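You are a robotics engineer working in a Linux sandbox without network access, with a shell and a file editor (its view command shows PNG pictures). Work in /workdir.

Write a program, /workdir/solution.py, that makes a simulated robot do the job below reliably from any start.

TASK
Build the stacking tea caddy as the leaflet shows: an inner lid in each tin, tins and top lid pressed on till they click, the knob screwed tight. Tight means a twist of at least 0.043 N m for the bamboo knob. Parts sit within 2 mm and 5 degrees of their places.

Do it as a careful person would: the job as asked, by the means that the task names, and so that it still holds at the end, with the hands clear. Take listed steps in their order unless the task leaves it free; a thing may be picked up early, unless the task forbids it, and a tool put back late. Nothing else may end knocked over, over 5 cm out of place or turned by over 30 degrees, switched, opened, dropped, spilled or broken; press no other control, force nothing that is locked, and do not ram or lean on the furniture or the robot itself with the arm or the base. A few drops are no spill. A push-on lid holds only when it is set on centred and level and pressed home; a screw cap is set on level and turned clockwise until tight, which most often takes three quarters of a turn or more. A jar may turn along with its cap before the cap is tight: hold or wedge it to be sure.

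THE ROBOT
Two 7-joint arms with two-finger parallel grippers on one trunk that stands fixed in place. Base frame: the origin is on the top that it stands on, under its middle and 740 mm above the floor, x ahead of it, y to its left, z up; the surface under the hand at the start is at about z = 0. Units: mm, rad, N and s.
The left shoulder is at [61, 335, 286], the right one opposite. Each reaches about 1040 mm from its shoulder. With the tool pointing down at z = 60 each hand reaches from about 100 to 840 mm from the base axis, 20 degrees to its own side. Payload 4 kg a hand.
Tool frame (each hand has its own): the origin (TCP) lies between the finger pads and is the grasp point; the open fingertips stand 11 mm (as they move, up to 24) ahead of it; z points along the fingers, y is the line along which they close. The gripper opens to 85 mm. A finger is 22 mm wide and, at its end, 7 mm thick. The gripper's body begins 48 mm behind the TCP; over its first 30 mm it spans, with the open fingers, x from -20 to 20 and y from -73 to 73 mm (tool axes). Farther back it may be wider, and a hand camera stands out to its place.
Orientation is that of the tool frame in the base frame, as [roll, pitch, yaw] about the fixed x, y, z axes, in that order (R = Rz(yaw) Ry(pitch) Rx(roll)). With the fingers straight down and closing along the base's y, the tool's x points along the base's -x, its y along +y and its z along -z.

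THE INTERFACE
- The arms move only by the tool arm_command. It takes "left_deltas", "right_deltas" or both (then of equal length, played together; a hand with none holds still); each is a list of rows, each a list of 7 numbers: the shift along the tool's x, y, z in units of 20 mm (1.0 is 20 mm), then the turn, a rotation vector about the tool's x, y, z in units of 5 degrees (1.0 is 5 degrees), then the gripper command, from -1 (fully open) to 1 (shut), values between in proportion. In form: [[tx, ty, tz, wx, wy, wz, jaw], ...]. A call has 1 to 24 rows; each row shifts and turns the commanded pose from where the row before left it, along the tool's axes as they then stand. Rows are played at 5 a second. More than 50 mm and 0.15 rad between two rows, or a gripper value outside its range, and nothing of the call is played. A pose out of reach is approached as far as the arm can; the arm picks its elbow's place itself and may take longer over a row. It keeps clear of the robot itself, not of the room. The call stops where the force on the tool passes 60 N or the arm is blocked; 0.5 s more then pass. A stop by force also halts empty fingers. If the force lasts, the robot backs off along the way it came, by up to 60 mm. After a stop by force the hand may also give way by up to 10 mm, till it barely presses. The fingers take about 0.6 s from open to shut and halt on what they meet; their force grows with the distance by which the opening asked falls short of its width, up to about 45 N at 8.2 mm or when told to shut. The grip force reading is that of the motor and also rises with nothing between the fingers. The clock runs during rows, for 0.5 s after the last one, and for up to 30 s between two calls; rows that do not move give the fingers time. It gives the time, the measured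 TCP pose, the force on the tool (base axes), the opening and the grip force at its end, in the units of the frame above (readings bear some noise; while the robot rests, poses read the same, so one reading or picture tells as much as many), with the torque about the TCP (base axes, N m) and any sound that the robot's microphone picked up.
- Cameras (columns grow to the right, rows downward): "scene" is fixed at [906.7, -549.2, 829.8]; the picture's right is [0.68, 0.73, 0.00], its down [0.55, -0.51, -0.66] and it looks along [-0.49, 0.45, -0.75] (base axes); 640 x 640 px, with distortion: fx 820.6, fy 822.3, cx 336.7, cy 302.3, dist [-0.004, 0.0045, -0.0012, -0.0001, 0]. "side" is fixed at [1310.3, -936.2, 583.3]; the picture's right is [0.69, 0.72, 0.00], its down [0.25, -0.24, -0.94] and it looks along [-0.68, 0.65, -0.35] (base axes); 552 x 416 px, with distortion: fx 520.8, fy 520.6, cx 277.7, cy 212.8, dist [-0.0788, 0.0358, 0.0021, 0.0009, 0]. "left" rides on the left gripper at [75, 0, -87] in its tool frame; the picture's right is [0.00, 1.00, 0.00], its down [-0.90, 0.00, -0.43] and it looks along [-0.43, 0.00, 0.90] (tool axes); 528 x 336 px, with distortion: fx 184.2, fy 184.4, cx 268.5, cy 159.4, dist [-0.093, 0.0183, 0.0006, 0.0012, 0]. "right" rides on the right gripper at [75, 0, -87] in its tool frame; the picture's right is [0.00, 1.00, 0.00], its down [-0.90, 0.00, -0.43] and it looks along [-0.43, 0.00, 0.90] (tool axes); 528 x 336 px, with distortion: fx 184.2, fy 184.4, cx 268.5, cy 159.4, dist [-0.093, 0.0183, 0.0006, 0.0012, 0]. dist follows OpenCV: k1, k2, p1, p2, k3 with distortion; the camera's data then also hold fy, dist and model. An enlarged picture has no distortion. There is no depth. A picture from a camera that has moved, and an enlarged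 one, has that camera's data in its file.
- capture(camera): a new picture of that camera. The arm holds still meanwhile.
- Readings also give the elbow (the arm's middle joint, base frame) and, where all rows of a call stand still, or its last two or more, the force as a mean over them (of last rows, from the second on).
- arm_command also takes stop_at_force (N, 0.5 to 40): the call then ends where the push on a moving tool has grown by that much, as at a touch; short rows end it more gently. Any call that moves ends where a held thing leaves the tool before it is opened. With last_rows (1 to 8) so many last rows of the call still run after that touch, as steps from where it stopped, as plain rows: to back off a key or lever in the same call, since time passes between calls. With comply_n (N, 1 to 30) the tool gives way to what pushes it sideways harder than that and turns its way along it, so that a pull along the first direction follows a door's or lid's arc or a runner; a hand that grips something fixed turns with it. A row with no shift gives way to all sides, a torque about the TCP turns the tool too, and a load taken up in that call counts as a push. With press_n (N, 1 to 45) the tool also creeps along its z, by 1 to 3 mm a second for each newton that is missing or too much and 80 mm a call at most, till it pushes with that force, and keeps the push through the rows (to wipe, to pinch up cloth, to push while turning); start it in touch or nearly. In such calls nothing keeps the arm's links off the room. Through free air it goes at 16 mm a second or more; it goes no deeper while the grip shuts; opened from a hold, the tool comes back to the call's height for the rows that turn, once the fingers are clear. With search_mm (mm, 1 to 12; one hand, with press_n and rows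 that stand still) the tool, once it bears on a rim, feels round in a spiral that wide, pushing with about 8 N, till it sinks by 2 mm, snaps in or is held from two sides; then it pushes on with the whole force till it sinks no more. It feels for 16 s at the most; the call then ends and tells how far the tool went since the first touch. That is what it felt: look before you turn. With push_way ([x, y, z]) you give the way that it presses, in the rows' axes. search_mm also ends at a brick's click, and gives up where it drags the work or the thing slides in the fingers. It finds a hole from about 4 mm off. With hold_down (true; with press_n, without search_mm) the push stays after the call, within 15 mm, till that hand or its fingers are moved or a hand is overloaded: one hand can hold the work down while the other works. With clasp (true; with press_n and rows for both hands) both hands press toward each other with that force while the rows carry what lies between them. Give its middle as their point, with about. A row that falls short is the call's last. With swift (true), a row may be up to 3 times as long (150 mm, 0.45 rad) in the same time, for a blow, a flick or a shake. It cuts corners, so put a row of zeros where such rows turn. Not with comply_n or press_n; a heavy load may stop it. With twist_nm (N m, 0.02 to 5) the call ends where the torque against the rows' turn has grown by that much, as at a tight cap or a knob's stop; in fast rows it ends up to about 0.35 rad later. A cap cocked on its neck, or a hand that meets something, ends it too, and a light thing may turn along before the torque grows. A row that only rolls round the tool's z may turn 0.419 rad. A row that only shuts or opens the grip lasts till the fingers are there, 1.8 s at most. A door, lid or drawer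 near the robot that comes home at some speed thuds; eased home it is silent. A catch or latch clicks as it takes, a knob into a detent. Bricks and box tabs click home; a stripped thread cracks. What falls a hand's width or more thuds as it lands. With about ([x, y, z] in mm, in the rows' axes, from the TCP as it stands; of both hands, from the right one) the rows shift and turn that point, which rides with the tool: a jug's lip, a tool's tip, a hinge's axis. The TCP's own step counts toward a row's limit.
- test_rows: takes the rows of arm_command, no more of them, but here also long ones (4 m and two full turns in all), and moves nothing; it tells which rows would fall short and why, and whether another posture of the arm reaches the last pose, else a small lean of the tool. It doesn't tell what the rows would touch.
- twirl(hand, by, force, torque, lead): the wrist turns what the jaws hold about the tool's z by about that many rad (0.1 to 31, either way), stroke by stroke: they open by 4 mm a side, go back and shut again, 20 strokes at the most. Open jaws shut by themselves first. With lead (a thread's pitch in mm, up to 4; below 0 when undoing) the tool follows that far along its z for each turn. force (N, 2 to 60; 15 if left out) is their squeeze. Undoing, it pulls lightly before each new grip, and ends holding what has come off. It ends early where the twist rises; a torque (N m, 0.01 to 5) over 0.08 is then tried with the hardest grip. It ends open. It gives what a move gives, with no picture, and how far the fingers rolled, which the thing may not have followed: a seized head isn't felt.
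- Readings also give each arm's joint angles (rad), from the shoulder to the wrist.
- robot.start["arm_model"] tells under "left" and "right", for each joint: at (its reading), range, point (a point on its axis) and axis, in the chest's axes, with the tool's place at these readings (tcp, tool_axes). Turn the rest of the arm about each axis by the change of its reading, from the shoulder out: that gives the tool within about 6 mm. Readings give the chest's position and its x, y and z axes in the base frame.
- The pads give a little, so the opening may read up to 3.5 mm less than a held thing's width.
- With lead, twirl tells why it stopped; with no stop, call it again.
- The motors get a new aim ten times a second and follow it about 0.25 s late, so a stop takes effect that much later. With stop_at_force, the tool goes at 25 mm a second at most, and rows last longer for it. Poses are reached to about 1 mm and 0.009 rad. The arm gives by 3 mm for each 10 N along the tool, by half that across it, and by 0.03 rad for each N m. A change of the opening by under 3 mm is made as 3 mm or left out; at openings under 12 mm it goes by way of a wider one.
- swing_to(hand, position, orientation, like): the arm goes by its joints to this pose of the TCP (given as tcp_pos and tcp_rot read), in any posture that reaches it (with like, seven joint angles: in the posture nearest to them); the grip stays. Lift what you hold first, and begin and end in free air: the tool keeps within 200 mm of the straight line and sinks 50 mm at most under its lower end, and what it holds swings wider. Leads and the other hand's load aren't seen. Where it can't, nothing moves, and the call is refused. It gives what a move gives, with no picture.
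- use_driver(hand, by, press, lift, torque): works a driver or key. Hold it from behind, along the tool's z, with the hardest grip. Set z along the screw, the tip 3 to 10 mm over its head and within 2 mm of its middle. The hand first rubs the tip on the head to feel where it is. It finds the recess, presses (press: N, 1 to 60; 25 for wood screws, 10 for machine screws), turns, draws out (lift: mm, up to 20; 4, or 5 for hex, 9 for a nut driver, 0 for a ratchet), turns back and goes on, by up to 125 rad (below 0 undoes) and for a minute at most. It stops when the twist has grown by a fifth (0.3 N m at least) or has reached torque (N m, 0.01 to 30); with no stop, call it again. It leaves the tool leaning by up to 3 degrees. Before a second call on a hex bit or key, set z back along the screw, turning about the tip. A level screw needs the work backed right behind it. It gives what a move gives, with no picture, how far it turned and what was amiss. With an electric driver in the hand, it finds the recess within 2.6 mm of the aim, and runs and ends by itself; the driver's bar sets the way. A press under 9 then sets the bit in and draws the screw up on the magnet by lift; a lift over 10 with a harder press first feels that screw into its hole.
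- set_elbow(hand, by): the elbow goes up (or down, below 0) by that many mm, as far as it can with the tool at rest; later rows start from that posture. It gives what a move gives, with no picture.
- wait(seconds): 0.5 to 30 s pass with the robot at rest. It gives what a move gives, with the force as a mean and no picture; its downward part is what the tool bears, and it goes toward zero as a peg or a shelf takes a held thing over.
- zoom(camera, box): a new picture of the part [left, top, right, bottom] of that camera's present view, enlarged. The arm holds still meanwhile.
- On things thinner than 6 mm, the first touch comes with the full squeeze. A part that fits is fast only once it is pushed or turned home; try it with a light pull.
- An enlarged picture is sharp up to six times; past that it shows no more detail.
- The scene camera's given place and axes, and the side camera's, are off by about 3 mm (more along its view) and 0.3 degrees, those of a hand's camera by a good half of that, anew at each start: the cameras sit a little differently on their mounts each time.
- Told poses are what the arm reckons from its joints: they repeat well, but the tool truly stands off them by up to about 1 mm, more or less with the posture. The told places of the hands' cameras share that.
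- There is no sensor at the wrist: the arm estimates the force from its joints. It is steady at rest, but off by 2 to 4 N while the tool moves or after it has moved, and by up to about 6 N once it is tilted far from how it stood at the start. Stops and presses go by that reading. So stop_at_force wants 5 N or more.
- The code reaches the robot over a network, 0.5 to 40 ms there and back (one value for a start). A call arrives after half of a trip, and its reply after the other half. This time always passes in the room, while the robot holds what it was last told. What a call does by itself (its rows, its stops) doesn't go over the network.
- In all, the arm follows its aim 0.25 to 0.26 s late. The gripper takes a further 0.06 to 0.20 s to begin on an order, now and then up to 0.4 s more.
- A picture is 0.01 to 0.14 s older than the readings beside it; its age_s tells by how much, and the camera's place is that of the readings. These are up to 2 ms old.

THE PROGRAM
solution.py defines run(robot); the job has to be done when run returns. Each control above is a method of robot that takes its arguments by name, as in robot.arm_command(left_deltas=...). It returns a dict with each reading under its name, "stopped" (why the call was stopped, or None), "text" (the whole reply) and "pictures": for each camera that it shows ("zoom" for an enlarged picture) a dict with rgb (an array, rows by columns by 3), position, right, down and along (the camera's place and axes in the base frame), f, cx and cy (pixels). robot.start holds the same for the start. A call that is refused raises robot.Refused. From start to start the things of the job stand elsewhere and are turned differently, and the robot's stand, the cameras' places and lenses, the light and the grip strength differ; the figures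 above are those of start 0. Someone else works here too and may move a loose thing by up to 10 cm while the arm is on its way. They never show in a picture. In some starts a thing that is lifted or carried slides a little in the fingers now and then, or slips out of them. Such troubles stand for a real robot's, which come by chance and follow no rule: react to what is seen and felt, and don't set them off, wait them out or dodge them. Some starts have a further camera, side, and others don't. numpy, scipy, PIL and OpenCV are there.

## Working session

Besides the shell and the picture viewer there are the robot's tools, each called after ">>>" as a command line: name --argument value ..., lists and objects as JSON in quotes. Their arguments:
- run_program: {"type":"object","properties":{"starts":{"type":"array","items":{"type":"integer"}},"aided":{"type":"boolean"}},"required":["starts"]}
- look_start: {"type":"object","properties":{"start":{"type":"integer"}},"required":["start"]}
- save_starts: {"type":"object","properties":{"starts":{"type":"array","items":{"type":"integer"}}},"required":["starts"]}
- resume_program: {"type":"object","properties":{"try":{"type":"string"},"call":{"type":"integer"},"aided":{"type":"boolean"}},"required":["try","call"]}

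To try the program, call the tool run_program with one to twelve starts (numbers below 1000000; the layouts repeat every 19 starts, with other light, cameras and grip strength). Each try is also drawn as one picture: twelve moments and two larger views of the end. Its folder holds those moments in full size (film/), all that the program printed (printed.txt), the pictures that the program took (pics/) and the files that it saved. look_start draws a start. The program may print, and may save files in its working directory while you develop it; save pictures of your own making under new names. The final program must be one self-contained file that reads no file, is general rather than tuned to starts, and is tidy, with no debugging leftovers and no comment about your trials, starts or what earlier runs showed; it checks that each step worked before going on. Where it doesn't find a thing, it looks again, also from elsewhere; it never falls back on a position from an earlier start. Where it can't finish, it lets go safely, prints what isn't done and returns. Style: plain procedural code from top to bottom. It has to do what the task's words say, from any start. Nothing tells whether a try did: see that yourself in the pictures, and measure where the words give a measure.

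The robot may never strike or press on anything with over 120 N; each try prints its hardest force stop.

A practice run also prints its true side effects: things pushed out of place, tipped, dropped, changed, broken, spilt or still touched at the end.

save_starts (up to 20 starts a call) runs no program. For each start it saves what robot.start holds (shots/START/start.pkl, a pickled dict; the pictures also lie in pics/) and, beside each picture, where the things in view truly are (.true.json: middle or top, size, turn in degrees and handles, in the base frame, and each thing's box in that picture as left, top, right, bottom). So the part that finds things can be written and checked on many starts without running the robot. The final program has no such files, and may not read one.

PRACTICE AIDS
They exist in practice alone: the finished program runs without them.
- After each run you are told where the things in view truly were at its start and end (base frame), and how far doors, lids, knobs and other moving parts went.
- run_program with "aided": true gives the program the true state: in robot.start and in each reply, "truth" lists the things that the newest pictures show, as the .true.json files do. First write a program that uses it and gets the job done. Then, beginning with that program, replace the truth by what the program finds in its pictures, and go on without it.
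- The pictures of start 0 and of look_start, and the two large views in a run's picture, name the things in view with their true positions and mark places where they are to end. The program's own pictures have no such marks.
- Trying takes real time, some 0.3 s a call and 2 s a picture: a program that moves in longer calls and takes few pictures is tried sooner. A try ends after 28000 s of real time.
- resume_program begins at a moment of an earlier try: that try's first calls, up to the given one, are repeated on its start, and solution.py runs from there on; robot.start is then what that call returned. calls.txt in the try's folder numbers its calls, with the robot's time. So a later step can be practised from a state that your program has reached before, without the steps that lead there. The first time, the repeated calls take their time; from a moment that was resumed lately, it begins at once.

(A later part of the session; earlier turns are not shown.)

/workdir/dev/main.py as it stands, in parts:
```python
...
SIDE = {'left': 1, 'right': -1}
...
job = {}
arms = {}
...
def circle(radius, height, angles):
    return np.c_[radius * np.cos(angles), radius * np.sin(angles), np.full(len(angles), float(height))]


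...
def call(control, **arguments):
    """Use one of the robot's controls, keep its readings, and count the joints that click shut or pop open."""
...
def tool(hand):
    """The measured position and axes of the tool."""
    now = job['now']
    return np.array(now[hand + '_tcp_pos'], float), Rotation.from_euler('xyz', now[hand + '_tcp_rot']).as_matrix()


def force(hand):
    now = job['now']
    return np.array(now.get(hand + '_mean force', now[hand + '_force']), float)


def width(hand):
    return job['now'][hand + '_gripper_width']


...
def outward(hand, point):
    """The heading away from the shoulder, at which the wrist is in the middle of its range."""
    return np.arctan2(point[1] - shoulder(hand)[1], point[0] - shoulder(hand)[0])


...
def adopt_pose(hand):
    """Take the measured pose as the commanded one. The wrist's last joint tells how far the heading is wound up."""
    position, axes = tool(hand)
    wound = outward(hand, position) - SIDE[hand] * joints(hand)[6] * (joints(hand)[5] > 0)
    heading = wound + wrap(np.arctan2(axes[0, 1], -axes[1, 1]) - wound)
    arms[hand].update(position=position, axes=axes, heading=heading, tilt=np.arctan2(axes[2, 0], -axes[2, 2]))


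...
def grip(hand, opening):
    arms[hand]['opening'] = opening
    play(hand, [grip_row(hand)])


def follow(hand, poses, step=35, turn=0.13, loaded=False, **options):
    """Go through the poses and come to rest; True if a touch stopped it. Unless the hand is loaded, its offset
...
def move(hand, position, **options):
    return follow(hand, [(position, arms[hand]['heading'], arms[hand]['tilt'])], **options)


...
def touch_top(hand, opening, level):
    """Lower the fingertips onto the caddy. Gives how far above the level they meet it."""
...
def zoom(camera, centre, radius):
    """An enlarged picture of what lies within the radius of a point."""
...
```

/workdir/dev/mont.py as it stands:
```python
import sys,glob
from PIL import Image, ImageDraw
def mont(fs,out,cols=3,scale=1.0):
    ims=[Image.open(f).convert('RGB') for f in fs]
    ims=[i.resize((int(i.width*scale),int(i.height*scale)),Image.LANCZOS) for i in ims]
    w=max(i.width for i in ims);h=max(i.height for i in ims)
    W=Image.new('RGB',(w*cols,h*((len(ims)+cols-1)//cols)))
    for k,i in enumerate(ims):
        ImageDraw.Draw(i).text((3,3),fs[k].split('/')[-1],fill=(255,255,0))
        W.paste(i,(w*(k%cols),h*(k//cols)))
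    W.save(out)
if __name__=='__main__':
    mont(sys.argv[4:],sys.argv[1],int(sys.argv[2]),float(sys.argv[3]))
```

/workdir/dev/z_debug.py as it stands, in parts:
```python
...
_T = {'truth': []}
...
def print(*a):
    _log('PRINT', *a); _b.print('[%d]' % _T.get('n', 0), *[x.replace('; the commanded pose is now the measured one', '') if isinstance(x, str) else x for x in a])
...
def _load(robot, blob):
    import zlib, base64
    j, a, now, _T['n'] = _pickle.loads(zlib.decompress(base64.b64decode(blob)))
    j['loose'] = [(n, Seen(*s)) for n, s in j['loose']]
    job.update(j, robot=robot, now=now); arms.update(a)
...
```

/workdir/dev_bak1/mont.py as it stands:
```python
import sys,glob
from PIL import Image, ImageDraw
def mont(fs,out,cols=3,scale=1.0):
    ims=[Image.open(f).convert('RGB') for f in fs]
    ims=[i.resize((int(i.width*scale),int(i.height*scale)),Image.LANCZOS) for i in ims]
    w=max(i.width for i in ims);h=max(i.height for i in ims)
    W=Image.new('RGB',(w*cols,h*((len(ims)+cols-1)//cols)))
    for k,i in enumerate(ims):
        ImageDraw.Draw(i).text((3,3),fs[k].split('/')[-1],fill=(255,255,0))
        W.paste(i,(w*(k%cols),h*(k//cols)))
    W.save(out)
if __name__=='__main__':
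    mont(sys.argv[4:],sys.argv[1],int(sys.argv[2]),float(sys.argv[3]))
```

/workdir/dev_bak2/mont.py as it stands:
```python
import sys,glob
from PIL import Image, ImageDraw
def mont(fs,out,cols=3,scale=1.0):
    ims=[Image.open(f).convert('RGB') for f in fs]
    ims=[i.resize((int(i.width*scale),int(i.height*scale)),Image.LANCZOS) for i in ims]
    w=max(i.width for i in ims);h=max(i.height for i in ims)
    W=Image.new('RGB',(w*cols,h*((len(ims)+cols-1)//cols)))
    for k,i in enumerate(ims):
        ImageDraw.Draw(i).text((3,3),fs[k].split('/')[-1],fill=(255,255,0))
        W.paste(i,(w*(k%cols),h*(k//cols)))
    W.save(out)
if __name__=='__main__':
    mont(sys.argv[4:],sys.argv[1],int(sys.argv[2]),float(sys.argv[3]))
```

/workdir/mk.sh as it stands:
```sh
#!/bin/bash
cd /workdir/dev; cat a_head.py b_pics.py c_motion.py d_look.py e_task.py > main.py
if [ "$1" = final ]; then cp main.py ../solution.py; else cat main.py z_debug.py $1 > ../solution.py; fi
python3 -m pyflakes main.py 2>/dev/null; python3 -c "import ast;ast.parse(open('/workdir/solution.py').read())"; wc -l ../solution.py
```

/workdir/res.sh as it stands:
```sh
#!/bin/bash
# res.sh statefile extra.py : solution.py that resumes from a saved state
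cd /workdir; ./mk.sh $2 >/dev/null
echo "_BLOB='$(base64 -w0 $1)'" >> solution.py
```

```bash
cd /workdir && cat dev/x6.py; ls runs/045_start13/pics | tail -30; for s in 11 17 12 15 16; do echo == $s; grep -E "EDGE|TOUCH|press steps|ODD|pop|END" runs/045_start$s/log.txt | cut -c1-250; done
```

```text
def run(robot):
    _load(robot, _BLOB)
    job['now'] = robot.start
    job['loose'] = [l for l in job['loose'] if np.linalg.norm(l[1].origin[:2] - [201, -166]) > 20]
    job['axis']['left'] = np.array([469.3, -49.2, 0])
    for h in SIDE: adopt_pose(h)
    hand = 'left'; arms['left']['parked'] = False; arms['right']['parked'] = True; arms[hand]['opening'] = 73
    seen = look_at_stack(hand, 'inner lid', 121)
    held = retake(hand, 'inner lid', seen)
    set_on(hand, 'inner lid', held, 121)
    seen = look_at_stack(hand, 'inner lid', 121)
    print(open('log.txt').read())
196_zoom.json
196_zoom.png
202_zoom.json
202_zoom.png
211_zoom.json
211_zoom.png
214_zoom.json
214_zoom.png
223_zoom.json
223_zoom.png
226_zoom.json
226_zoom.png
229_scene.json
229_scene.png
230_zoom.json
230_zoom.png
233_zoom.json
233_zoom.png
235_zoom.json
235_zoom.png
241_zoom.json
241_zoom.png
249_zoom.json
249_zoom.png
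339_zoom.json
339_zoom.png
341_zoom.json
341_zoom.png
343_zoom.json
343_zoom.png
== 11
[66 126]   TOUCH 43 79 proud 1.3
[72 134]   press steps 4 clicks 1 z 127.3 w 43.0
[87 157]   EDGE short 0.1 F [-1.7 -1.   2.4] None
[115 200]   TOUCH 43 127 proud 1.8
[123 210]   press steps 6 clicks 2 z 176.0 w 43.0
[144 251]   EDGE short 2.2 F [-0.9  1.8  7.5] None
[148 255]   ODD [('inner lid', 132, 5)]
[154 267]   ODD []
[159 277]   EDGE short 1.1 F [-1.3  1.   5.7] None
[188 314]   TOUCH 43 175 proud 1.7
[197 325]   press steps 7 clicks 3 z 223.5 w 42.7
[212 350]   EDGE short 0.3 F [ 0.  -1.1  4.8] None
[240 395]   TOUCH 36 189 proud 2.2
[248 405]   press steps 6 clicks 4 z 238.8 w 36.0
[531 850]   TOUCH 14 214 proud 0.9
[534 858] END twists 60 1 0 -4 -6 4 1 -1 -9 1 2 5 2 1 2 -2 -2 -1 -1 -5 -16 0 6 -1 -5 -2 8 5 -5 -4 -4 -10 -2 2 4 -2 -3 0 -1 -10 -4 2 -2 3 -2 2 2 1 -6 11 -8 -2 -4 1 8 7 25 17 1 12 15 clicks 4 cpu 18
== 17
[56 98]   TOUCH 43 79 proud 2.0
[65 110]   press steps 7 clicks 1 z 127.9 w 44.1
[80 134]   EDGE short 0.4 F [-3.4 -0.8  3.6] None
[103 162]   ODD [('red stacking tin', 141, 5)]
[105 164]   ODD []
[117 178]   TOUCH 43 127 proud 1.9
[127 190]   press steps 8 clicks 2 z 176.0 w 43.2
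[142 215]   EDGE short 0.7 F [-1.8 -2.   3.5] None
[153 232]   ODD [('inner lid', 136, 15), ('inner lid', 89, 15), ('green stacking tin', 60, 15), ('red stacking tin', 106, 15), ('bamboo caddy foot', 29, 15)]
[157 237] PRINT heard: pop
[157 237]   !! heard: pop
[159 238]   ODD [('blue stacking tin', 190, 2)]
[171 252]   ODD [('blue stacking tin', 191, 2)]
[178 260]   ODD []
[183 266]   TOUCH 43 175 proud 3.2
[197 283]   press steps 12 clicks 3 z 225.2 w 44.1
[212 309]   EDGE short 0.6 F [-2.3  0.4  5.1] None
[216 313]   ODD [('inner lid', 180, 14)]
[222 328]   ODD [('inner lid', 208, 2)]
[227 337]   EDGE short -0.1 F [-1.1  1.5  1.1] None
[231 341]   ODD []
[250 371]   TOUCH 36 189 proud 2.3
[259 381]   press steps 7 clicks 4 z 238.8 w 36.5
[534 820]   TOUCH 14 214 proud 1.3
[536 826] END twists 58 -4 4 3 -6 7 -1 1 0 0 1 6 5 10 3 -1 -2 0 6 0 0 0 -1 0 1 9 0 0 -4 4 -7 1 3 0 -1 -1 -2 2 -7 -1 2 -3 -1 1 -1 0 4 2 4 2 2 0 -1 2 26 30 28 28 7 clicks 4 cpu 13
== 12
[65 120]   TOUCH 43 79 proud 1.2
[76 133]   press steps 9 clicks 1 z 127.8 w 43.2
[90 152]   ODD [('inner lid', 11, 8)]
[104 175]   EDGE short 0.0 F [-0.2 -0.3  1.3] None
[127 207]   TOUCH 43 127 proud 1.3
[134 216]   press steps 5 clicks 2 z 175.1 w 42.9
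[149 240]   EDGE short 0.2 F [-1.1  0.4  1.8] None
[172 272]   TOUCH 43 175 proud 1.3
[179 281]   press steps 5 clicks 3 z 217.6 w 43.2
[196 311]   ODD [('inner lid', 211, 9)]
[198 313]   ODD []
[205 324]   EDGE short 1.3 F [0.4 0.9 1.1] None
[228 356]   TOUCH 36 189 proud 2.4
[235 366]   press steps 5 clicks 4 z 238.7 w 36.0
[505 798]   TOUCH 14 214 proud 1.4
[507 805] END twists 57 2 1 0 1 2 1 -1 0 -2 3 -1 0 -2 3 1 0 -4 1 -1 -10 -2 1 -1 0 1 3 2 -1 -1 1 -2 2 0 -1 -2 0 -3 3 4 2 -1 -1 -1 -1 -1 -1 -1 1 -4 9 2 2 2 9 15 18 12 clicks 4 cpu 18
== 15
[56 99]   TOUCH 43 79 proud 1.4
[64 110]   press steps 6 clicks 1 z 127.5 w 44.5
[79 133]   EDGE short 0.1 F [ 0.4 -0.1  2. ] None
[102 163]   TOUCH 43 127 proud 1.6
[110 173]   press steps 6 clicks 2 z 175.6 w 43.3
[125 197]   EDGE short 0.1 F [-0.9  0.1  0.3] None
[153 243]   TOUCH 43 175 proud 1.6
[161 252]   press steps 6 clicks 3 z 223.7 w 43.3
[176 278]   EDGE short 0.5 F [-0.2  0.8  3.3] None
[201 317]   TOUCH 36 189 proud 1.6
[209 326]   press steps 6 clicks 4 z 238.2 w 36.1
[497 788]   TOUCH 14 214 proud 0.8
[499 794] END twists 60 0 0 -7 0 13 0 -1 1 -1 2 -1 1 -5 -4 0 7 -3 1 -12 4 4 -8 1 1 1 4 -1 -1 -6 8 -8 0 -8 2 0 -2 -5 3 0 0 2 8 -2 0 -5 4 4 3 -2 2 0 1 8 18 32 4 6 22 7 37 clicks 4 cpu 13
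== 16
[55 99]   TOUCH 43 79 proud 1.6
[65 111]   press steps 8 clicks 1 z 127.6 w 43.2
[80 135]   EDGE short 4.2 F [ 0.2 -1.6  1.9] stopped in row 22 (right hand): the force on the tool changed by as much as was asked; the commanded pose now lies on the row's line, as far along as the tool got
[87 146]   EDGE short 4.2 F [ 0.  -0.7  2.8] stopped in row 21 (right hand): the force on the tool changed by as much as was asked; the commanded pose now lies on the row's line, as far along as the tool got
[94 157]   EDGE short -0.1 F [-0.8  1.4  2.2] None
[122 201]   TOUCH 43 127 proud 1.3
[129 209]   press steps 5 clicks 2 z 175.3 w 43.5
[144 234]   EDGE short 0.4 F [ 1.3 -1.1  2.6] None
[173 273]   TOUCH 43 175 proud 1.5
[179 280]   press steps 4 clicks 3 z 223.6 w 42.9
[194 306]   EDGE short 0.1 F [ 0.8 -1.7  2.6] None
[217 337]   TOUCH 36 189 proud 1.9
[223 345]   press steps 4 clicks 4 z 238.4 w 35.7
[498 779]   TOUCH 14 214 proud 0.6
[500 785] END twists 58 0 -11 3 0 -1 -5 2 4 4 -3 2 -6 -1 -8 1 0 -4 1 0 -7 -3 -2 0 1 -1 -2 1 0 0 -1 3 -4 -7 3 -3 3 4 -7 3 -4 1 -2 2 1 1 5 2 -2 1 -2 -6 -1 2 9 14 19 12 21 clicks 4 cpu 15
```

```bash
cd /workdir && awk -F'[[ ]' '$2>=128 && $2<=235' runs/045_start17/log.txt | cut -c1-200; echo; awk -F'[[ ]' '$2>=128 && $2<=165' runs/045_start11/log.txt | cut -c1-200
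```

```text
[130 193]   stack right red tin m 0.65 [ 519.2 -100.4   -0.4] tilt 0.1 err [ 0.2  0.6 -0.9] tilt 0 J [-0.7  0.4  1.2]
[132 197]   see inner lid m 0.66 [ 351.  -166.     8.2] tilt 0.0 err [1.  1.  0.2] tilt 0
[132 197] GRASP inner lid right [ 351. -166.   30.] turn 0 tilt 0
[137 206]   held inner lid m 0.52 moved [ 0.4  0.6 -0. ] pitch 0.3 w 12.8 err [0.8 0.8 0.3] tilt 0
[142 215]   EDGE short 0.7 F [-1.8 -2.   3.5] None
[146 219]   stack right inner lid m 0.62 [ 519.2 -100.2    0.9] tilt 1.8 err [1.4 0.8 1.1] tilt 0 J [-0.7  0.4  1.2]
[148 223]   see blue tin m 0.65 [298.4  47.9  28.5] tilt 0.0 err [ 0.4  0.9 -0.5] tilt 0
[148 223] GRASP blue tin right [298.4  47.9  42. ] turn 0 tilt 0
[153 232]   ODD [('inner lid', 136, 15), ('inner lid', 89, 15), ('green stacking tin', 60, 15), ('red stacking tin', 106, 15), ('bamboo caddy foot', 29, 15)]
[153 232]   held blue tin m 0.47 moved [ 0.3  1.  21.3] pitch -0.3 w 56.0 err [0.8 0.4 0.2] tilt 1
[157 237] PRINT heard: pop
[157 237]   !! heard: pop
[157 237]   feel True [-0.4 -0.1 19. ] F [0.  1.2 1. ]
[159 238]   ODD [('blue stacking tin', 190, 2)]
[159 238]   held blue tin m 0.48 moved [-0.1  0.1  0. ] pitch -1.0 w 56.0 err [ 0.1  0.2 -1.6] tilt 2
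[163 244]   feel True [ 0.6  0.5 12.6] F [-0.4 -0.9  0.3]
[165 245]   held blue tin m 0.46 moved [-0.5  0.2 -0. ] pitch 0.5 w 56.0 err [-0.4 -0.1 -2. ] tilt 2
[169 250]   feel True [ 0.5  0.4 11.2] F [-1.2 -0.1  1.5]
[171 252]   ODD [('blue stacking tin', 191, 2)]
[171 252]   held blue tin m 0.49 moved [ 0.8 -0.3  0. ] pitch -1.2 w 56.0 err [-0.9  0.2 -2.4] tilt 2
[175 257]   feel True [0.4 1.2 4.4] F [-2.   0.7  1. ]
[178 260]   ODD []
[178 260]   stack right blue tin m 0.65 [519.6 -99.1   0.8] tilt 1.3 err [ 0.9  0.8 -0.7] tilt 1 J [-0.6  0.4  1.3]
[183 266]   feel True [ 0.7 -0.5  7.2] F [-1.7  1.   1.1]
[183 266]   TOUCH 43 175 proud 3.2
[189 274]   !! heard: snap
[194 279]   !! heard: snap
[195 281]   !! stopped in row 8 (right hand): the held thing left the tool; the commanded pose is now the measured one
[197 283]   press steps 12 clicks 3 z 225.2 w 44.1
[200 286]   stack right blue tin m 0.66 [519.8 -99.4  -0. ] tilt 0.3 err [ 0.9  0.6 -0.5] tilt 0 J [-0.6  0.4  1.3]
[202 290]   see inner lid m 0.68 [ 437.2 -243.6    8.2] tilt 0.0 err [1.2 0.4 0.2] tilt 0
[202 290] GRASP inner lid right [ 437.2 -243.6   30. ] turn 0 tilt 0
[207 299]   held inner lid m 0.55 moved [-0.3  0.6 -0. ] pitch 0.7 w 12.8 err [0.7 1.  0.6] tilt 0
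[212 309]   EDGE short 0.6 F [-2.3  0.4  5.1] None
[216 313]   ODD [('inner lid', 180, 14)]
[216 313]   stack right inner lid m 0.60 [519.4 -99.3   2.1] tilt 12.4 err [-0.1 -0.  -0.6] tilt 14 J [-0.6  0.4  1.3]
[222 328]   ODD [('inner lid', 208, 2)]
[222 328]   held inner lid m 0.50 moved [-0.9  0.7  0. ] pitch 1.3 w 12.8 err [ 0.7  0.3 -0.6] tilt 2
[227 337]   EDGE short -0.1 F [-1.1  1.5  1.1] None
[231 341]   ODD []
[231 341]   stack right inner lid m 0.63 [520.3 -99.3   0.4] tilt 1.7 err [0.4 0.7 0.6] tilt 0 J [-0.6  0.4  1.3]
[233 345]   see top lid m 0.68 [855.9 -57.2  16.5] tilt 0.0 err [ 0.9  0.8 -0.5] tilt 0
[233 345] GRASP top lid right [851.  -58.9  24.8] turn -0 tilt 31

[128 219]   swing right [-0.138, -0.014, 0.625, 1.606, 0.01, 1.541, -0.002]
[132 228]   stack left red tin m 0.53 [467.2 -49.4  -1.2] tilt 0.7 err [-1.9  0.8 -1.7] tilt 0 J [-0.5  0.3  1.2]
[134 232]   see inner lid m 0.71 [ 200.2 -165.4    8.2] tilt 0.0 err [-0.8  0.6  0.2] tilt 0
[134 232] GRASP inner lid left [ 200.2 -165.4   30. ] turn 0 tilt 0
[139 241]   held inner lid m 0.51 moved [ 0.4  0.7 -0. ] pitch 0.4 w 12.9 err [-0.4  0.2 -0.1] tilt 0
[144 251]   EDGE short 2.2 F [-0.9  1.8  7.5] None
[148 255]   ODD [('inner lid', 132, 5)]
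[148 255]   stack left inner lid m 0.66 [467.3 -48.6  -0. ] tilt 4.8 err [-2.   0.4 -2.8] tilt 5 J [-0.5  0.3  1.2]
[154 267]   ODD []
[154 267]   held inner lid m 0.53 moved [-0.6  1.1  0. ] pitch 1.3 w 12.9 err [-2.2  1.3 -3.8] tilt 0
[159 277]   EDGE short 1.1 F [-1.3  1.   5.7] None
[163 281]   stack left inner lid m 0.65 [467.3 -47.9  -2.2] tilt 0.5 err [-1.7  1.1 -2. ] tilt 0 J [-0.5  0.3  1.2]
[165 284]   see blue tin m 0.57 [320.3  46.   28.5] tilt 0.0 err [-0.7 -0.  -0.5] tilt 0
[165 284] GRASP blue tin left [320.3  46.   42. ] turn 0 tilt 0
```

View /workdir/runs/045_start13/film/10_389s.png

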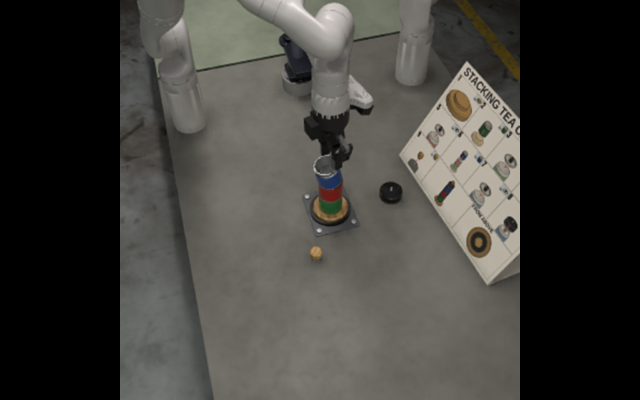

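```bash
cd /workdir && cat > dev/x7.py <<'EOF'
def run(robot):
    _load(robot, _BLOB)
    job['now'] = robot.start
    for h in SIDE: adopt_pose(h)
    hand = 'right'; arms['left']['parked'] = True; arms['right']['parked'] = False; arms[hand]['opening'] = 73
    job['height'] = 177
    job['axis']['right'] = np.array([468.0, -48.5, 0])
    follow(hand, [(arms[hand]['position'], outward(hand, job['axis'][hand]), 0)])
    touch_top(hand, 43, 175)
    arm = arms[hand]; start = arm['position']
    down = -circle(0.25, 1, [outward(hand, start)])[0]
    for k in range(13):
        load = force(hand) - arm['idle force']
        r = call('zoom', camera='scene', box=[280, 220, 400, 340]) if k % 2 == 0 else None
        tt = [(t['centre'], t['tilt']) for t in _T['truth'] if 'blue' in t['name'] or 'foot' in t['name']]
        print(k, 'cmd', arm['position'], 'is', tool(hand)[0], 'load', load, 'w', width(hand), 'M', np.array(job['now'][hand + '_wrist_torque']), tt if r else '')
        if job['clicks'] >= 3 or load[2] > 50: break
        move(hand, arm['position'] + 2.4 * down + np.clip(0.3 * load, -1, 1) * [1, 1, 0], loaded=True)
EOF
./res.sh runs/045_start13/state_179_blue_tin118.bin x7.py; cat runs/045_start13/pics/249_zoom.json | head -30
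```

```text
{"position": [529.1, -6.0, 319.6], "right": [0.5663, -0.8242, -0.0008], "down": [-0.7445, -0.5119, 0.4287], "along": [-0.3537, -0.2421, -0.9035], "f": 640.8, "cx": 267.6, "cy": 170.7, "age_s": 0.034}
```

>>> resume_program --try "runs/045_start13" --call 213 --aided true

```text
start 13: the program ran to its end; ended at 372 s after 26 calls; force stops 0; side effects: caddy blue is still touched; picture: runs/046_start13/film.png
truly, at the start (base frame, mm): inner lid middle [334.0, -119.0, 8.0], turned 109.0 degrees; inner lid middle [199.0, 7.0, 8.0], turned 113.0 degrees; inner lid middle [618.0, 34.0, 8.0], turned -169.0 degrees; green stacking tin middle [713.0, 5.0, 29.0], turned 161.0 degrees; red stacking tin middle [366.0, 74.0, 29.0], turned -136.0 degrees; blue stacking tin middle [277.0, 96.0, 29.0], turned 173.0 degrees; top lid middle [470.0, 108.0, 17.0], turned -86.0 degrees; bamboo knob middle [584.0, -119.0, 13.0], turned 174.0 degrees; leaflet middle [551.0, 294.0, 133.0], turned 6.0 degrees; bamboo caddy foot middle [470.0, -50.0, 19.0], turned 0.0 degrees
truly, at the end (base frame, mm): inner lid middle [471.0, -52.0, 81.0], turned 131.0 degrees; inner lid middle [199.0, 7.0, 8.0], turned 113.0 degrees; inner lid middle [471.0, -51.0, 129.0], turned 177.0 degrees; green stacking tin middle [471.0, -51.0, 51.0], turned 126.0 degrees; red stacking tin middle [471.0, -51.0, 99.0], turned -153.0 degrees; blue stacking tin middle [471.0, -56.0, 151.0], turned 159.0 degrees; top lid middle [470.0, 108.0, 17.0], turned -86.0 degrees; bamboo knob middle [584.0, -119.0, 13.0], turned 174.0 degrees; bamboo caddy foot middle [471.0, -51.0, 19.0], turned 0.0 degrees; leaflet middle [551.0, 294.0, 133.0], turned 6.0 degrees
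[185] 0 cmd [468.  -48.4 197.8] is [468.3 -48.7 197.8] load [-1.2  1.2  1.6] w 43.2 M [-0.2  0.1  0.3] [([469.0, -48.0, 148.0], 0), ([469.0, -49.0, 19.0], 0)]
[186] 1 cmd [467.1 -48.4 195.4] is [468.  -48.5 197.7] load [-0.6  0.9  4.6] w 43.2 M [-0.2  0.1  0.3] 
[188] 2 cmd [466.4 -48.5 193. ] is [467.8 -48.6 197.6] load [-0.5  1.   9.3] w 43.2 M [-0.2  0.   0.3] [([469.0, -48.0, 148.0], 0), ([469.0, -49.0, 19.0], 0)]
[189] 3 cmd [465.8 -48.5 190.6] is [467.7 -48.6 197.3] load [ 0.1  0.6 12.2] w 43.7 M [-0.2  0.   0.2] 
[191] 4 cmd [465.3 -48.7 188.2] is [467.7 -48.4 197.2] load [-0.1  0.1 15.5] w 43.9 M [-0.2 -0.   0.3] [([469.0, -48.0, 148.0], 0), ([469.0, -49.0, 19.0], 0)]
[192] 5 cmd [464.8 -49.  185.8] is [467.7 -48.5 197.1] load [-0.4  0.5 18.6] w 43.9 M [-0.2  0.   0.2] 
[194] 6 cmd [464.2 -49.2 183.4] is [468.  -49.8 195.5] load [ 0.6 -0.3 20.1] w 44.5 M [-0.6 -0.1  0.1] [([470.0, -50.0, 149.0], 4), ([469.0, -49.0, 19.0], 0)]
[196] 7 cmd [463.9 -49.6 181. ] is [463.8 -50.  181.1] load [-0.6  1.3 -1.3] w 42.9 M [-0.   0.   0.3] 
[198] 8 cmd [463.2 -49.6 178.6] is [462.9 -49.9 178.7] load [-0.2  0.8 -1.6] w 42.9 M [0.1 0.  0.4] [([471.0, -55.0, 150.0], 8), ([471.0, -51.0, 19.0], 0)]
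[199] 9 cmd [462.7 -49.7 176.2] is [463.  -49.6 175.4] load [-0.3  0.5 -0.8] w 42.9 M [-0.1  0.   0.4] 
[201] 10 cmd [462.1 -49.9 173.8] is [461.8 -50.2 173.5] load [-0.8  1.1 -0.8] w 42.9 M [-0.2 -0.1  0.3] [([472.0, -56.0, 151.0], 9), ([471.0, -51.0, 19.0], 0)]
[202] 11 cmd [461.4 -49.9 171.4] is [461.7 -50.  171.3] load [-0.7  0.7 -0.2] w 42.9 M [-0.2  0.   0.4] 
[204] 12 cmd [460.7 -50.  169. ] is [460.5 -49.8 168.9] load [-0.2  1.  -0.1] w 42.9 M [-0.2  0.   0.2] [([471.0, -56.0, 151.0], 9), ([471.0, -51.0, 19.0], 0)]
```

```bash
cd /workdir && cat > dev/x7.py <<'EOF'
def run(robot):
    _load(robot, _BLOB)
    job['now'] = robot.start
    for h in SIDE: adopt_pose(h)
    hand = 'right'; arms['left']['parked'] = True; arms['right']['parked'] = False; arms[hand]['opening'] = 73
    job['height'] = 177
    job['axis']['right'] = np.array([468.0, -48.5, 0])
    follow(hand, [(arms[hand]['position'], outward(hand, job['axis'][hand]), 0)])
    touch_top(hand, 43, 175)
    arm = arms[hand]; start = arm['position']
    down = -circle(0.25, 1, [outward(hand, start)])[0]
    for k in range(8):
        load = force(hand) - arm['idle force']
        r = zoom(hand, np.array([468, -48.5, 175.]), 42)
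        tt = [(t['centre'], t['tilt']) for t in _T['truth'] if 'tin' in t['name'] or 'foot' in t['name']]
        print(k, 'cmd', arm['position'], 'is', tool(hand)[0], np.round(np.degrees(job['now'][hand+'_tcp_rot']),1), 'load', load, 'w', width(hand), 'M', np.array(job['now'][hand + '_wrist_torque']), tt if r else '')
        if job['clicks'] >= 3 or load[2] > 50: break
        move(hand, arm['position'] + 2.4 * down + np.clip(0.3 * load, -1, 1) * [1, 1, 0], loaded=True)
EOF
./res.sh runs/045_start13/state_179_blue_tin118.bin x7.py
```

```text
(no output)
```

>>> resume_program --try "runs/045_start13" --call 213 --aided true

```text
start 13: the program ran to its end; ended at 365 s after 21 calls; force stops 0; side effects: caddy blue is still touched; picture: runs/047_start13/film.png
truly, at the start (base frame, mm): inner lid middle [334.0, -119.0, 8.0], turned 109.0 degrees; inner lid middle [199.0, 7.0, 8.0], turned 113.0 degrees; inner lid middle [618.0, 34.0, 8.0], turned -169.0 degrees; green stacking tin middle [713.0, 5.0, 29.0], turned 161.0 degrees; red stacking tin middle [366.0, 74.0, 29.0], turned -136.0 degrees; blue stacking tin middle [277.0, 96.0, 29.0], turned 173.0 degrees; top lid middle [470.0, 108.0, 17.0], turned -86.0 degrees; bamboo knob middle [584.0, -119.0, 13.0], turned 174.0 degrees; leaflet middle [551.0, 294.0, 133.0], turned 6.0 degrees; bamboo caddy foot middle [470.0, -50.0, 19.0], turned 0.0 degrees
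truly, at the end (base frame, mm): inner lid middle [199.0, 7.0, 8.0], turned 113.0 degrees; green stacking tin middle [469.0, -49.0, 51.0], turned 126.0 degrees; red stacking tin middle [469.0, -49.0, 99.0], turned -153.0 degrees; blue stacking tin middle [469.0, -49.0, 148.0], turned 158.0 degrees; top lid middle [470.0, 108.0, 17.0], turned -86.0 degrees; bamboo knob middle [584.0, -119.0, 13.0], turned 174.0 degrees; bamboo caddy foot middle [469.0, -49.0, 19.0], turned 0.0 degrees; leaflet middle [551.0, 294.0, 133.0], turned 6.0 degrees
[185] 0 cmd [468.  -48.5 197.8] is [468.6 -47.8 197.8] [-180.     0.    34.5] load [-0.5  0.6  0.8] w 43.2 M [-0.3  0.1  0.4] [([469.0, -49.0, 51.0], 0), ([469.0, -49.0, 99.0], 0), ([469.0, -48.0, 148.0], 0), ([469.0, -49.0, 19.0], 0)]
[187] 1 cmd [467.4 -48.6 195.4] is [467.8 -48.2 197.8] [-180.    -0.2   34.5] load [0.2 1.  3.4] w 43.2 M [-0.3  0.1  0.3] [([469.0, -49.0, 51.0], 0), ([469.0, -49.0, 99.0], 0), ([469.0, -49.0, 148.0], 0), ([469.0, -49.0, 19.0], 0)]
[189] 2 cmd [466.9 -48.7 193. ] is [467.7 -48.1 197.7] [179.9  -0.3  34.5] load [-0.2  0.3  8.2] w 43.2 M [-0.4  0.1  0.4] [([469.0, -49.0, 51.0], 0), ([469.0, -49.0, 99.0], 0), ([469.0, -49.0, 148.0], 0), ([469.0, -49.0, 19.0], 0)]
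[191] 3 cmd [466.4 -48.9 190.6] is [467.7 -47.9 197.5] [179.9  -0.4  34.5] load [-0.4  0.2 11.5] w 43.7 M [-0.4  0.1  0.4] [([469.0, -49.0, 51.0], 0), ([469.0, -49.0, 99.0], 0), ([469.0, -49.0, 148.0], 0), ([469.0, -49.0, 19.0], 0)]
[193] 4 cmd [465.8 -49.2 188.2] is [467.4 -48.1 197.4] [179.8  -0.6  34.5] load [ 0.6  0.2 14.3] w 43.7 M [-0.2  0.   0.4] [([469.0, -49.0, 51.0], 0), ([469.0, -49.0, 99.0], 0), ([469.0, -49.0, 148.0], 0), ([469.0, -49.0, 19.0], 0)]
[195] 5 cmd [465.5 -49.5 185.8] is [467.3 -48.  197.3] [179.8  -0.7  34.5] load [ 0.3 -0.  17.5] w 43.9 M [-0.3  0.   0.4] [([469.0, -49.0, 51.0], 0), ([469.0, -49.0, 99.0], 0), ([469.0, -49.0, 148.0], 0), ([469.0, -49.0, 19.0], 0)]
[197] 6 cmd [465.1 -49.8 183.4] is [467.4 -47.9 197.4] [179.7  -0.6  34.5] load [-0.  -0.1 20.8] w 42.9 M [-0.3  0.1  0.1] [([469.0, -49.0, 51.0], 0), ([469.0, -49.0, 99.0], 0), ([469.0, -49.0, 148.0], 0), ([469.0, -49.0, 19.0], 0)]
[199] 7 cmd [464.5 -50.2 181. ] is [467.4 -47.9 197.1] [179.7  -0.6  34.4] load [-0.1 -0.8 25.3] w 43.2 M [-0.2  0.1  0.1] [([469.0, -49.0, 51.0], 0), ([469.0, -49.0, 99.0], 0), ([469.0, -49.0, 148.0], 0), ([469.0, -49.0, 19.0], 0)]
```

```bash
cd /workdir && ls runs/047_start13/pics/*.png | tail -9; python3 dev/mont.py /tmp/m.png 2 1.3 $(ls runs/047_start13/pics/*zoom.png | tail -8 | sed -n '1p;4p;6p;8p')
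```

```text
runs/047_start13/pics/251_zoom.png
runs/047_start13/pics/257_zoom.png
runs/047_start13/pics/259_zoom.png
runs/047_start13/pics/261_zoom.png
runs/047_start13/pics/263_zoom.png
runs/047_start13/pics/265_zoom.png
runs/047_start13/pics/267_zoom.png
runs/047_start13/pics/269_zoom.png
runs/047_start13/pics/271_zoom.png
```

View /tmp/m.png

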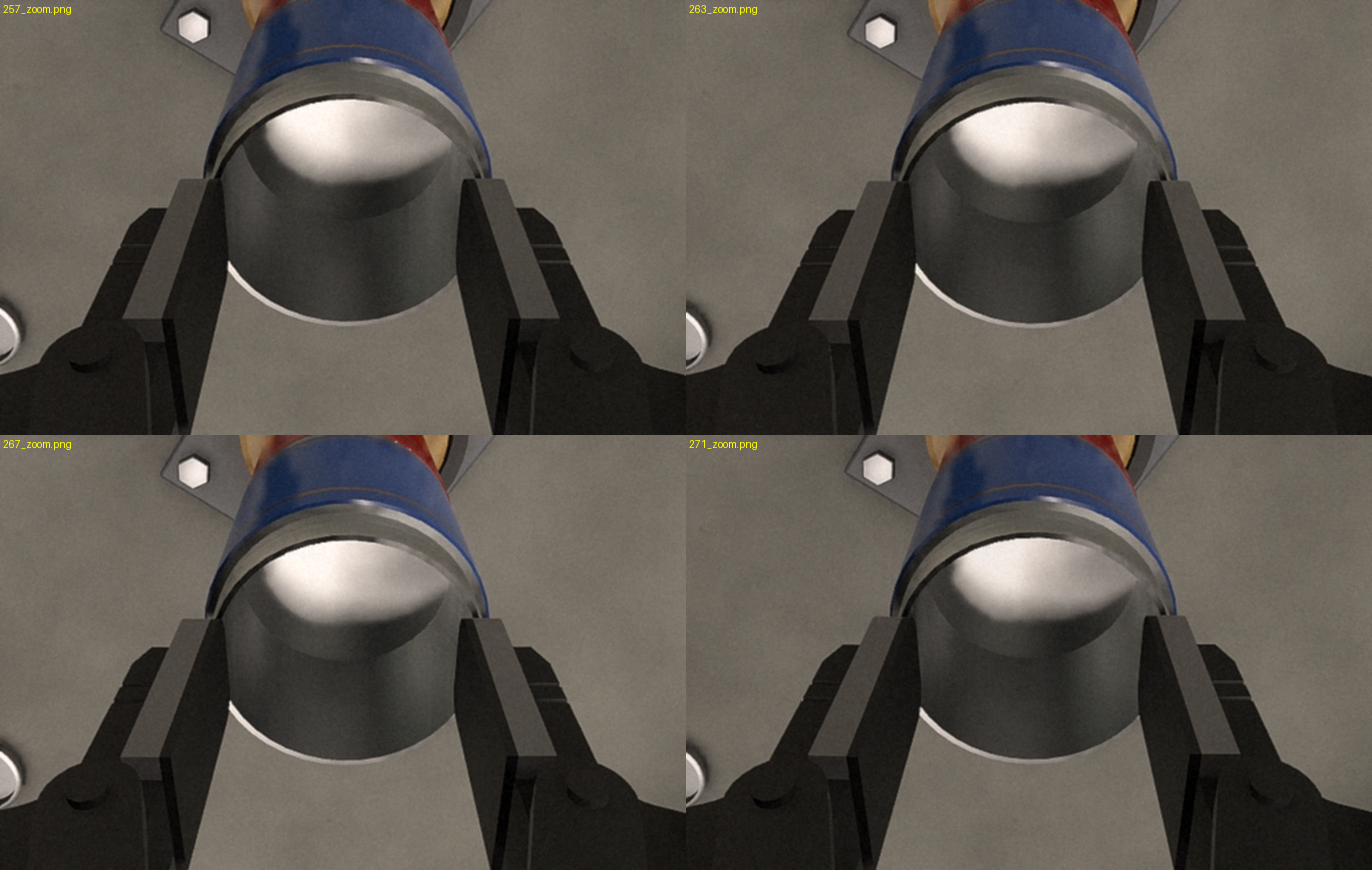

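```bash
cd /workdir && cat > dev/x7.py <<'EOF'
def run(robot):
    _load(robot, _BLOB)
    job['now'] = robot.start
    for h in SIDE: adopt_pose(h)
    hand = 'right'; arms['left']['parked'] = True; arms['right']['parked'] = False; arms[hand]['opening'] = 73
    job['height'] = 177
    job['axis']['right'] = np.array([468.5, -48.5, 0])
    follow(hand, [(arms[hand]['position'], outward(hand, job['axis'][hand]), 0)])
    grip(hand, 0.5)
    print('proud', touch_top(hand, 0.5, 139), tool(hand)[0])
    arm = arms[hand]; start = arm['position']
    down = -circle(0.25, 1, [outward(hand, start)])[0]
    for k in range(14):
        load = force(hand) - arm['idle force']
        if k % 4 == 0:
            r = zoom(hand, np.array([468, -48.5, 175.]), 50)
            r = zoom('scene', np.array([468, -48.5, 175.]), 60)
        tt = [(t['centre'], t['tilt']) for t in _T['truth'] if 'blue' in t['name'] or 'foot' in t['name']]
        print(k, 'cmd', arm['position'], 'is', tool(hand)[0], 'load', load, 'w', width(hand), 'M', np.array(job['now'][hand + '_wrist_torque']), tt if k % 4 == 0 else '', job['clicks'])
        if job['clicks'] >= 3 or load[2] > 50: break
        move(hand, arm['position'] + 2.4 * down + np.clip(0.3 * load, -1, 1) * [1, 1, 0], loaded=True)
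EOF
./res.sh runs/045_start13/state_179_blue_tin118.bin x7.py
```

```text
(no output)
```

>>> resume_program --try "runs/045_start13" --call 213 --aided true

```text
start 13: the program ran to its end; ended at 367 s after 21 calls; force stops 0; side effects: caddy blue is still touched; picture: runs/048_start13/film.png
truly, at the start (base frame, mm): inner lid middle [334.0, -119.0, 8.0], turned 109.0 degrees; inner lid middle [199.0, 7.0, 8.0], turned 113.0 degrees; inner lid middle [618.0, 34.0, 8.0], turned -169.0 degrees; green stacking tin middle [713.0, 5.0, 29.0], turned 161.0 degrees; red stacking tin middle [366.0, 74.0, 29.0], turned -136.0 degrees; blue stacking tin middle [277.0, 96.0, 29.0], turned 173.0 degrees; top lid middle [470.0, 108.0, 17.0], turned -86.0 degrees; bamboo knob middle [584.0, -119.0, 13.0], turned 174.0 degrees; leaflet middle [551.0, 294.0, 133.0], turned 6.0 degrees; bamboo caddy foot middle [470.0, -50.0, 19.0], turned 0.0 degrees
truly, at the end (base frame, mm): inner lid middle [199.0, 7.0, 8.0], turned 113.0 degrees; green stacking tin middle [469.0, -49.0, 51.0], turned 126.0 degrees; red stacking tin middle [469.0, -49.0, 99.0], turned -153.0 degrees; blue stacking tin middle [469.0, -49.0, 147.0], turned 158.0 degrees; top lid middle [470.0, 108.0, 17.0], turned -86.0 degrees; bamboo knob middle [584.0, -119.0, 13.0], turned 174.0 degrees; bamboo caddy foot middle [469.0, -49.0, 19.0], turned 0.0 degrees; leaflet middle [551.0, 294.0, 133.0], turned 6.0 degrees
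[185] proud 1.7000206431589504 [467.8 -48.7 164.7]
[187] 0 cmd [468.6 -48.4 164.7] is [467.8 -48.7 164.7] load [-0.4  1.6  0.7] w 0.0 M [-0.3 -0.   0.3] [([469.0, -48.0, 148.0], 0), ([469.0, -49.0, 19.0], 0)] 2
[188] 1 cmd [467.9 -48.2 162.3] is [467.8 -48.6 164.6] load [-0.5  0.4  3.3] w 0.0 M [-0.3 -0.   0.3]  2
[189] 2 cmd [467.3 -48.5 159.9] is [467.8 -48.6 164.5] load [-0.8  0.2  7.9] w 0.0 M [-0.3 -0.   0.3]  2
[190] 3 cmd [466.5 -48.7 157.5] is [467.7 -48.5 164.4] load [-0.5 -0.4 11.2] w 0.0 M [-0.3 -0.   0.3]  2
[193] 4 cmd [465.9 -49.2 155.1] is [467.6 -48.6 164.3] load [-0.5  0.  14.3] w 0.0 M [-0.3  0.   0.3] [([469.0, -48.0, 148.0], 0), ([469.0, -49.0, 19.0], 0)] 2
[194] 5 cmd [465.3 -49.5 152.7] is [467.6 -48.4 163.9] load [-0.3 -1.  19.3] w 0.0 M [-0.3  0.   0.3]  2
[195] 6 cmd [464.7 -50.2 150.3] is [467.5 -48.6 163.9] load [-0.2 -0.3 22.6] w 0.0 M [-0.3  0.   0.3]  2
[196] 7 cmd [464.1 -50.6 147.9] is [467.5 -48.5 163.8] load [-0.7 -0.7 26.1] w 0.0 M [-0.3  0.   0.3]  2
[199] 8 cmd [463.4 -51.2 145.5] is [467.1 -48.7 163.5] load [-0.  -0.3 28.3] w 0.0 M [-0.2  0.   0.4] [([469.0, -48.0, 148.0], 1), ([469.0, -49.0, 19.0], 0)] 2
[200] 9 cmd [462.9 -51.6 143.1] is [467.3 -49.2 162.9] load [ 0.  -0.3 31.9] w 0.0 M [-0.4  0.1  0.3]  3
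```

```bash
cd /workdir && python3 dev/mont.py /tmp/m.png 2 1.2 $(ls runs/048_start13/pics/*zoom.png | tail -6 | sed -n '1p;2p;5p;6p')
```

```text
(no output)
```

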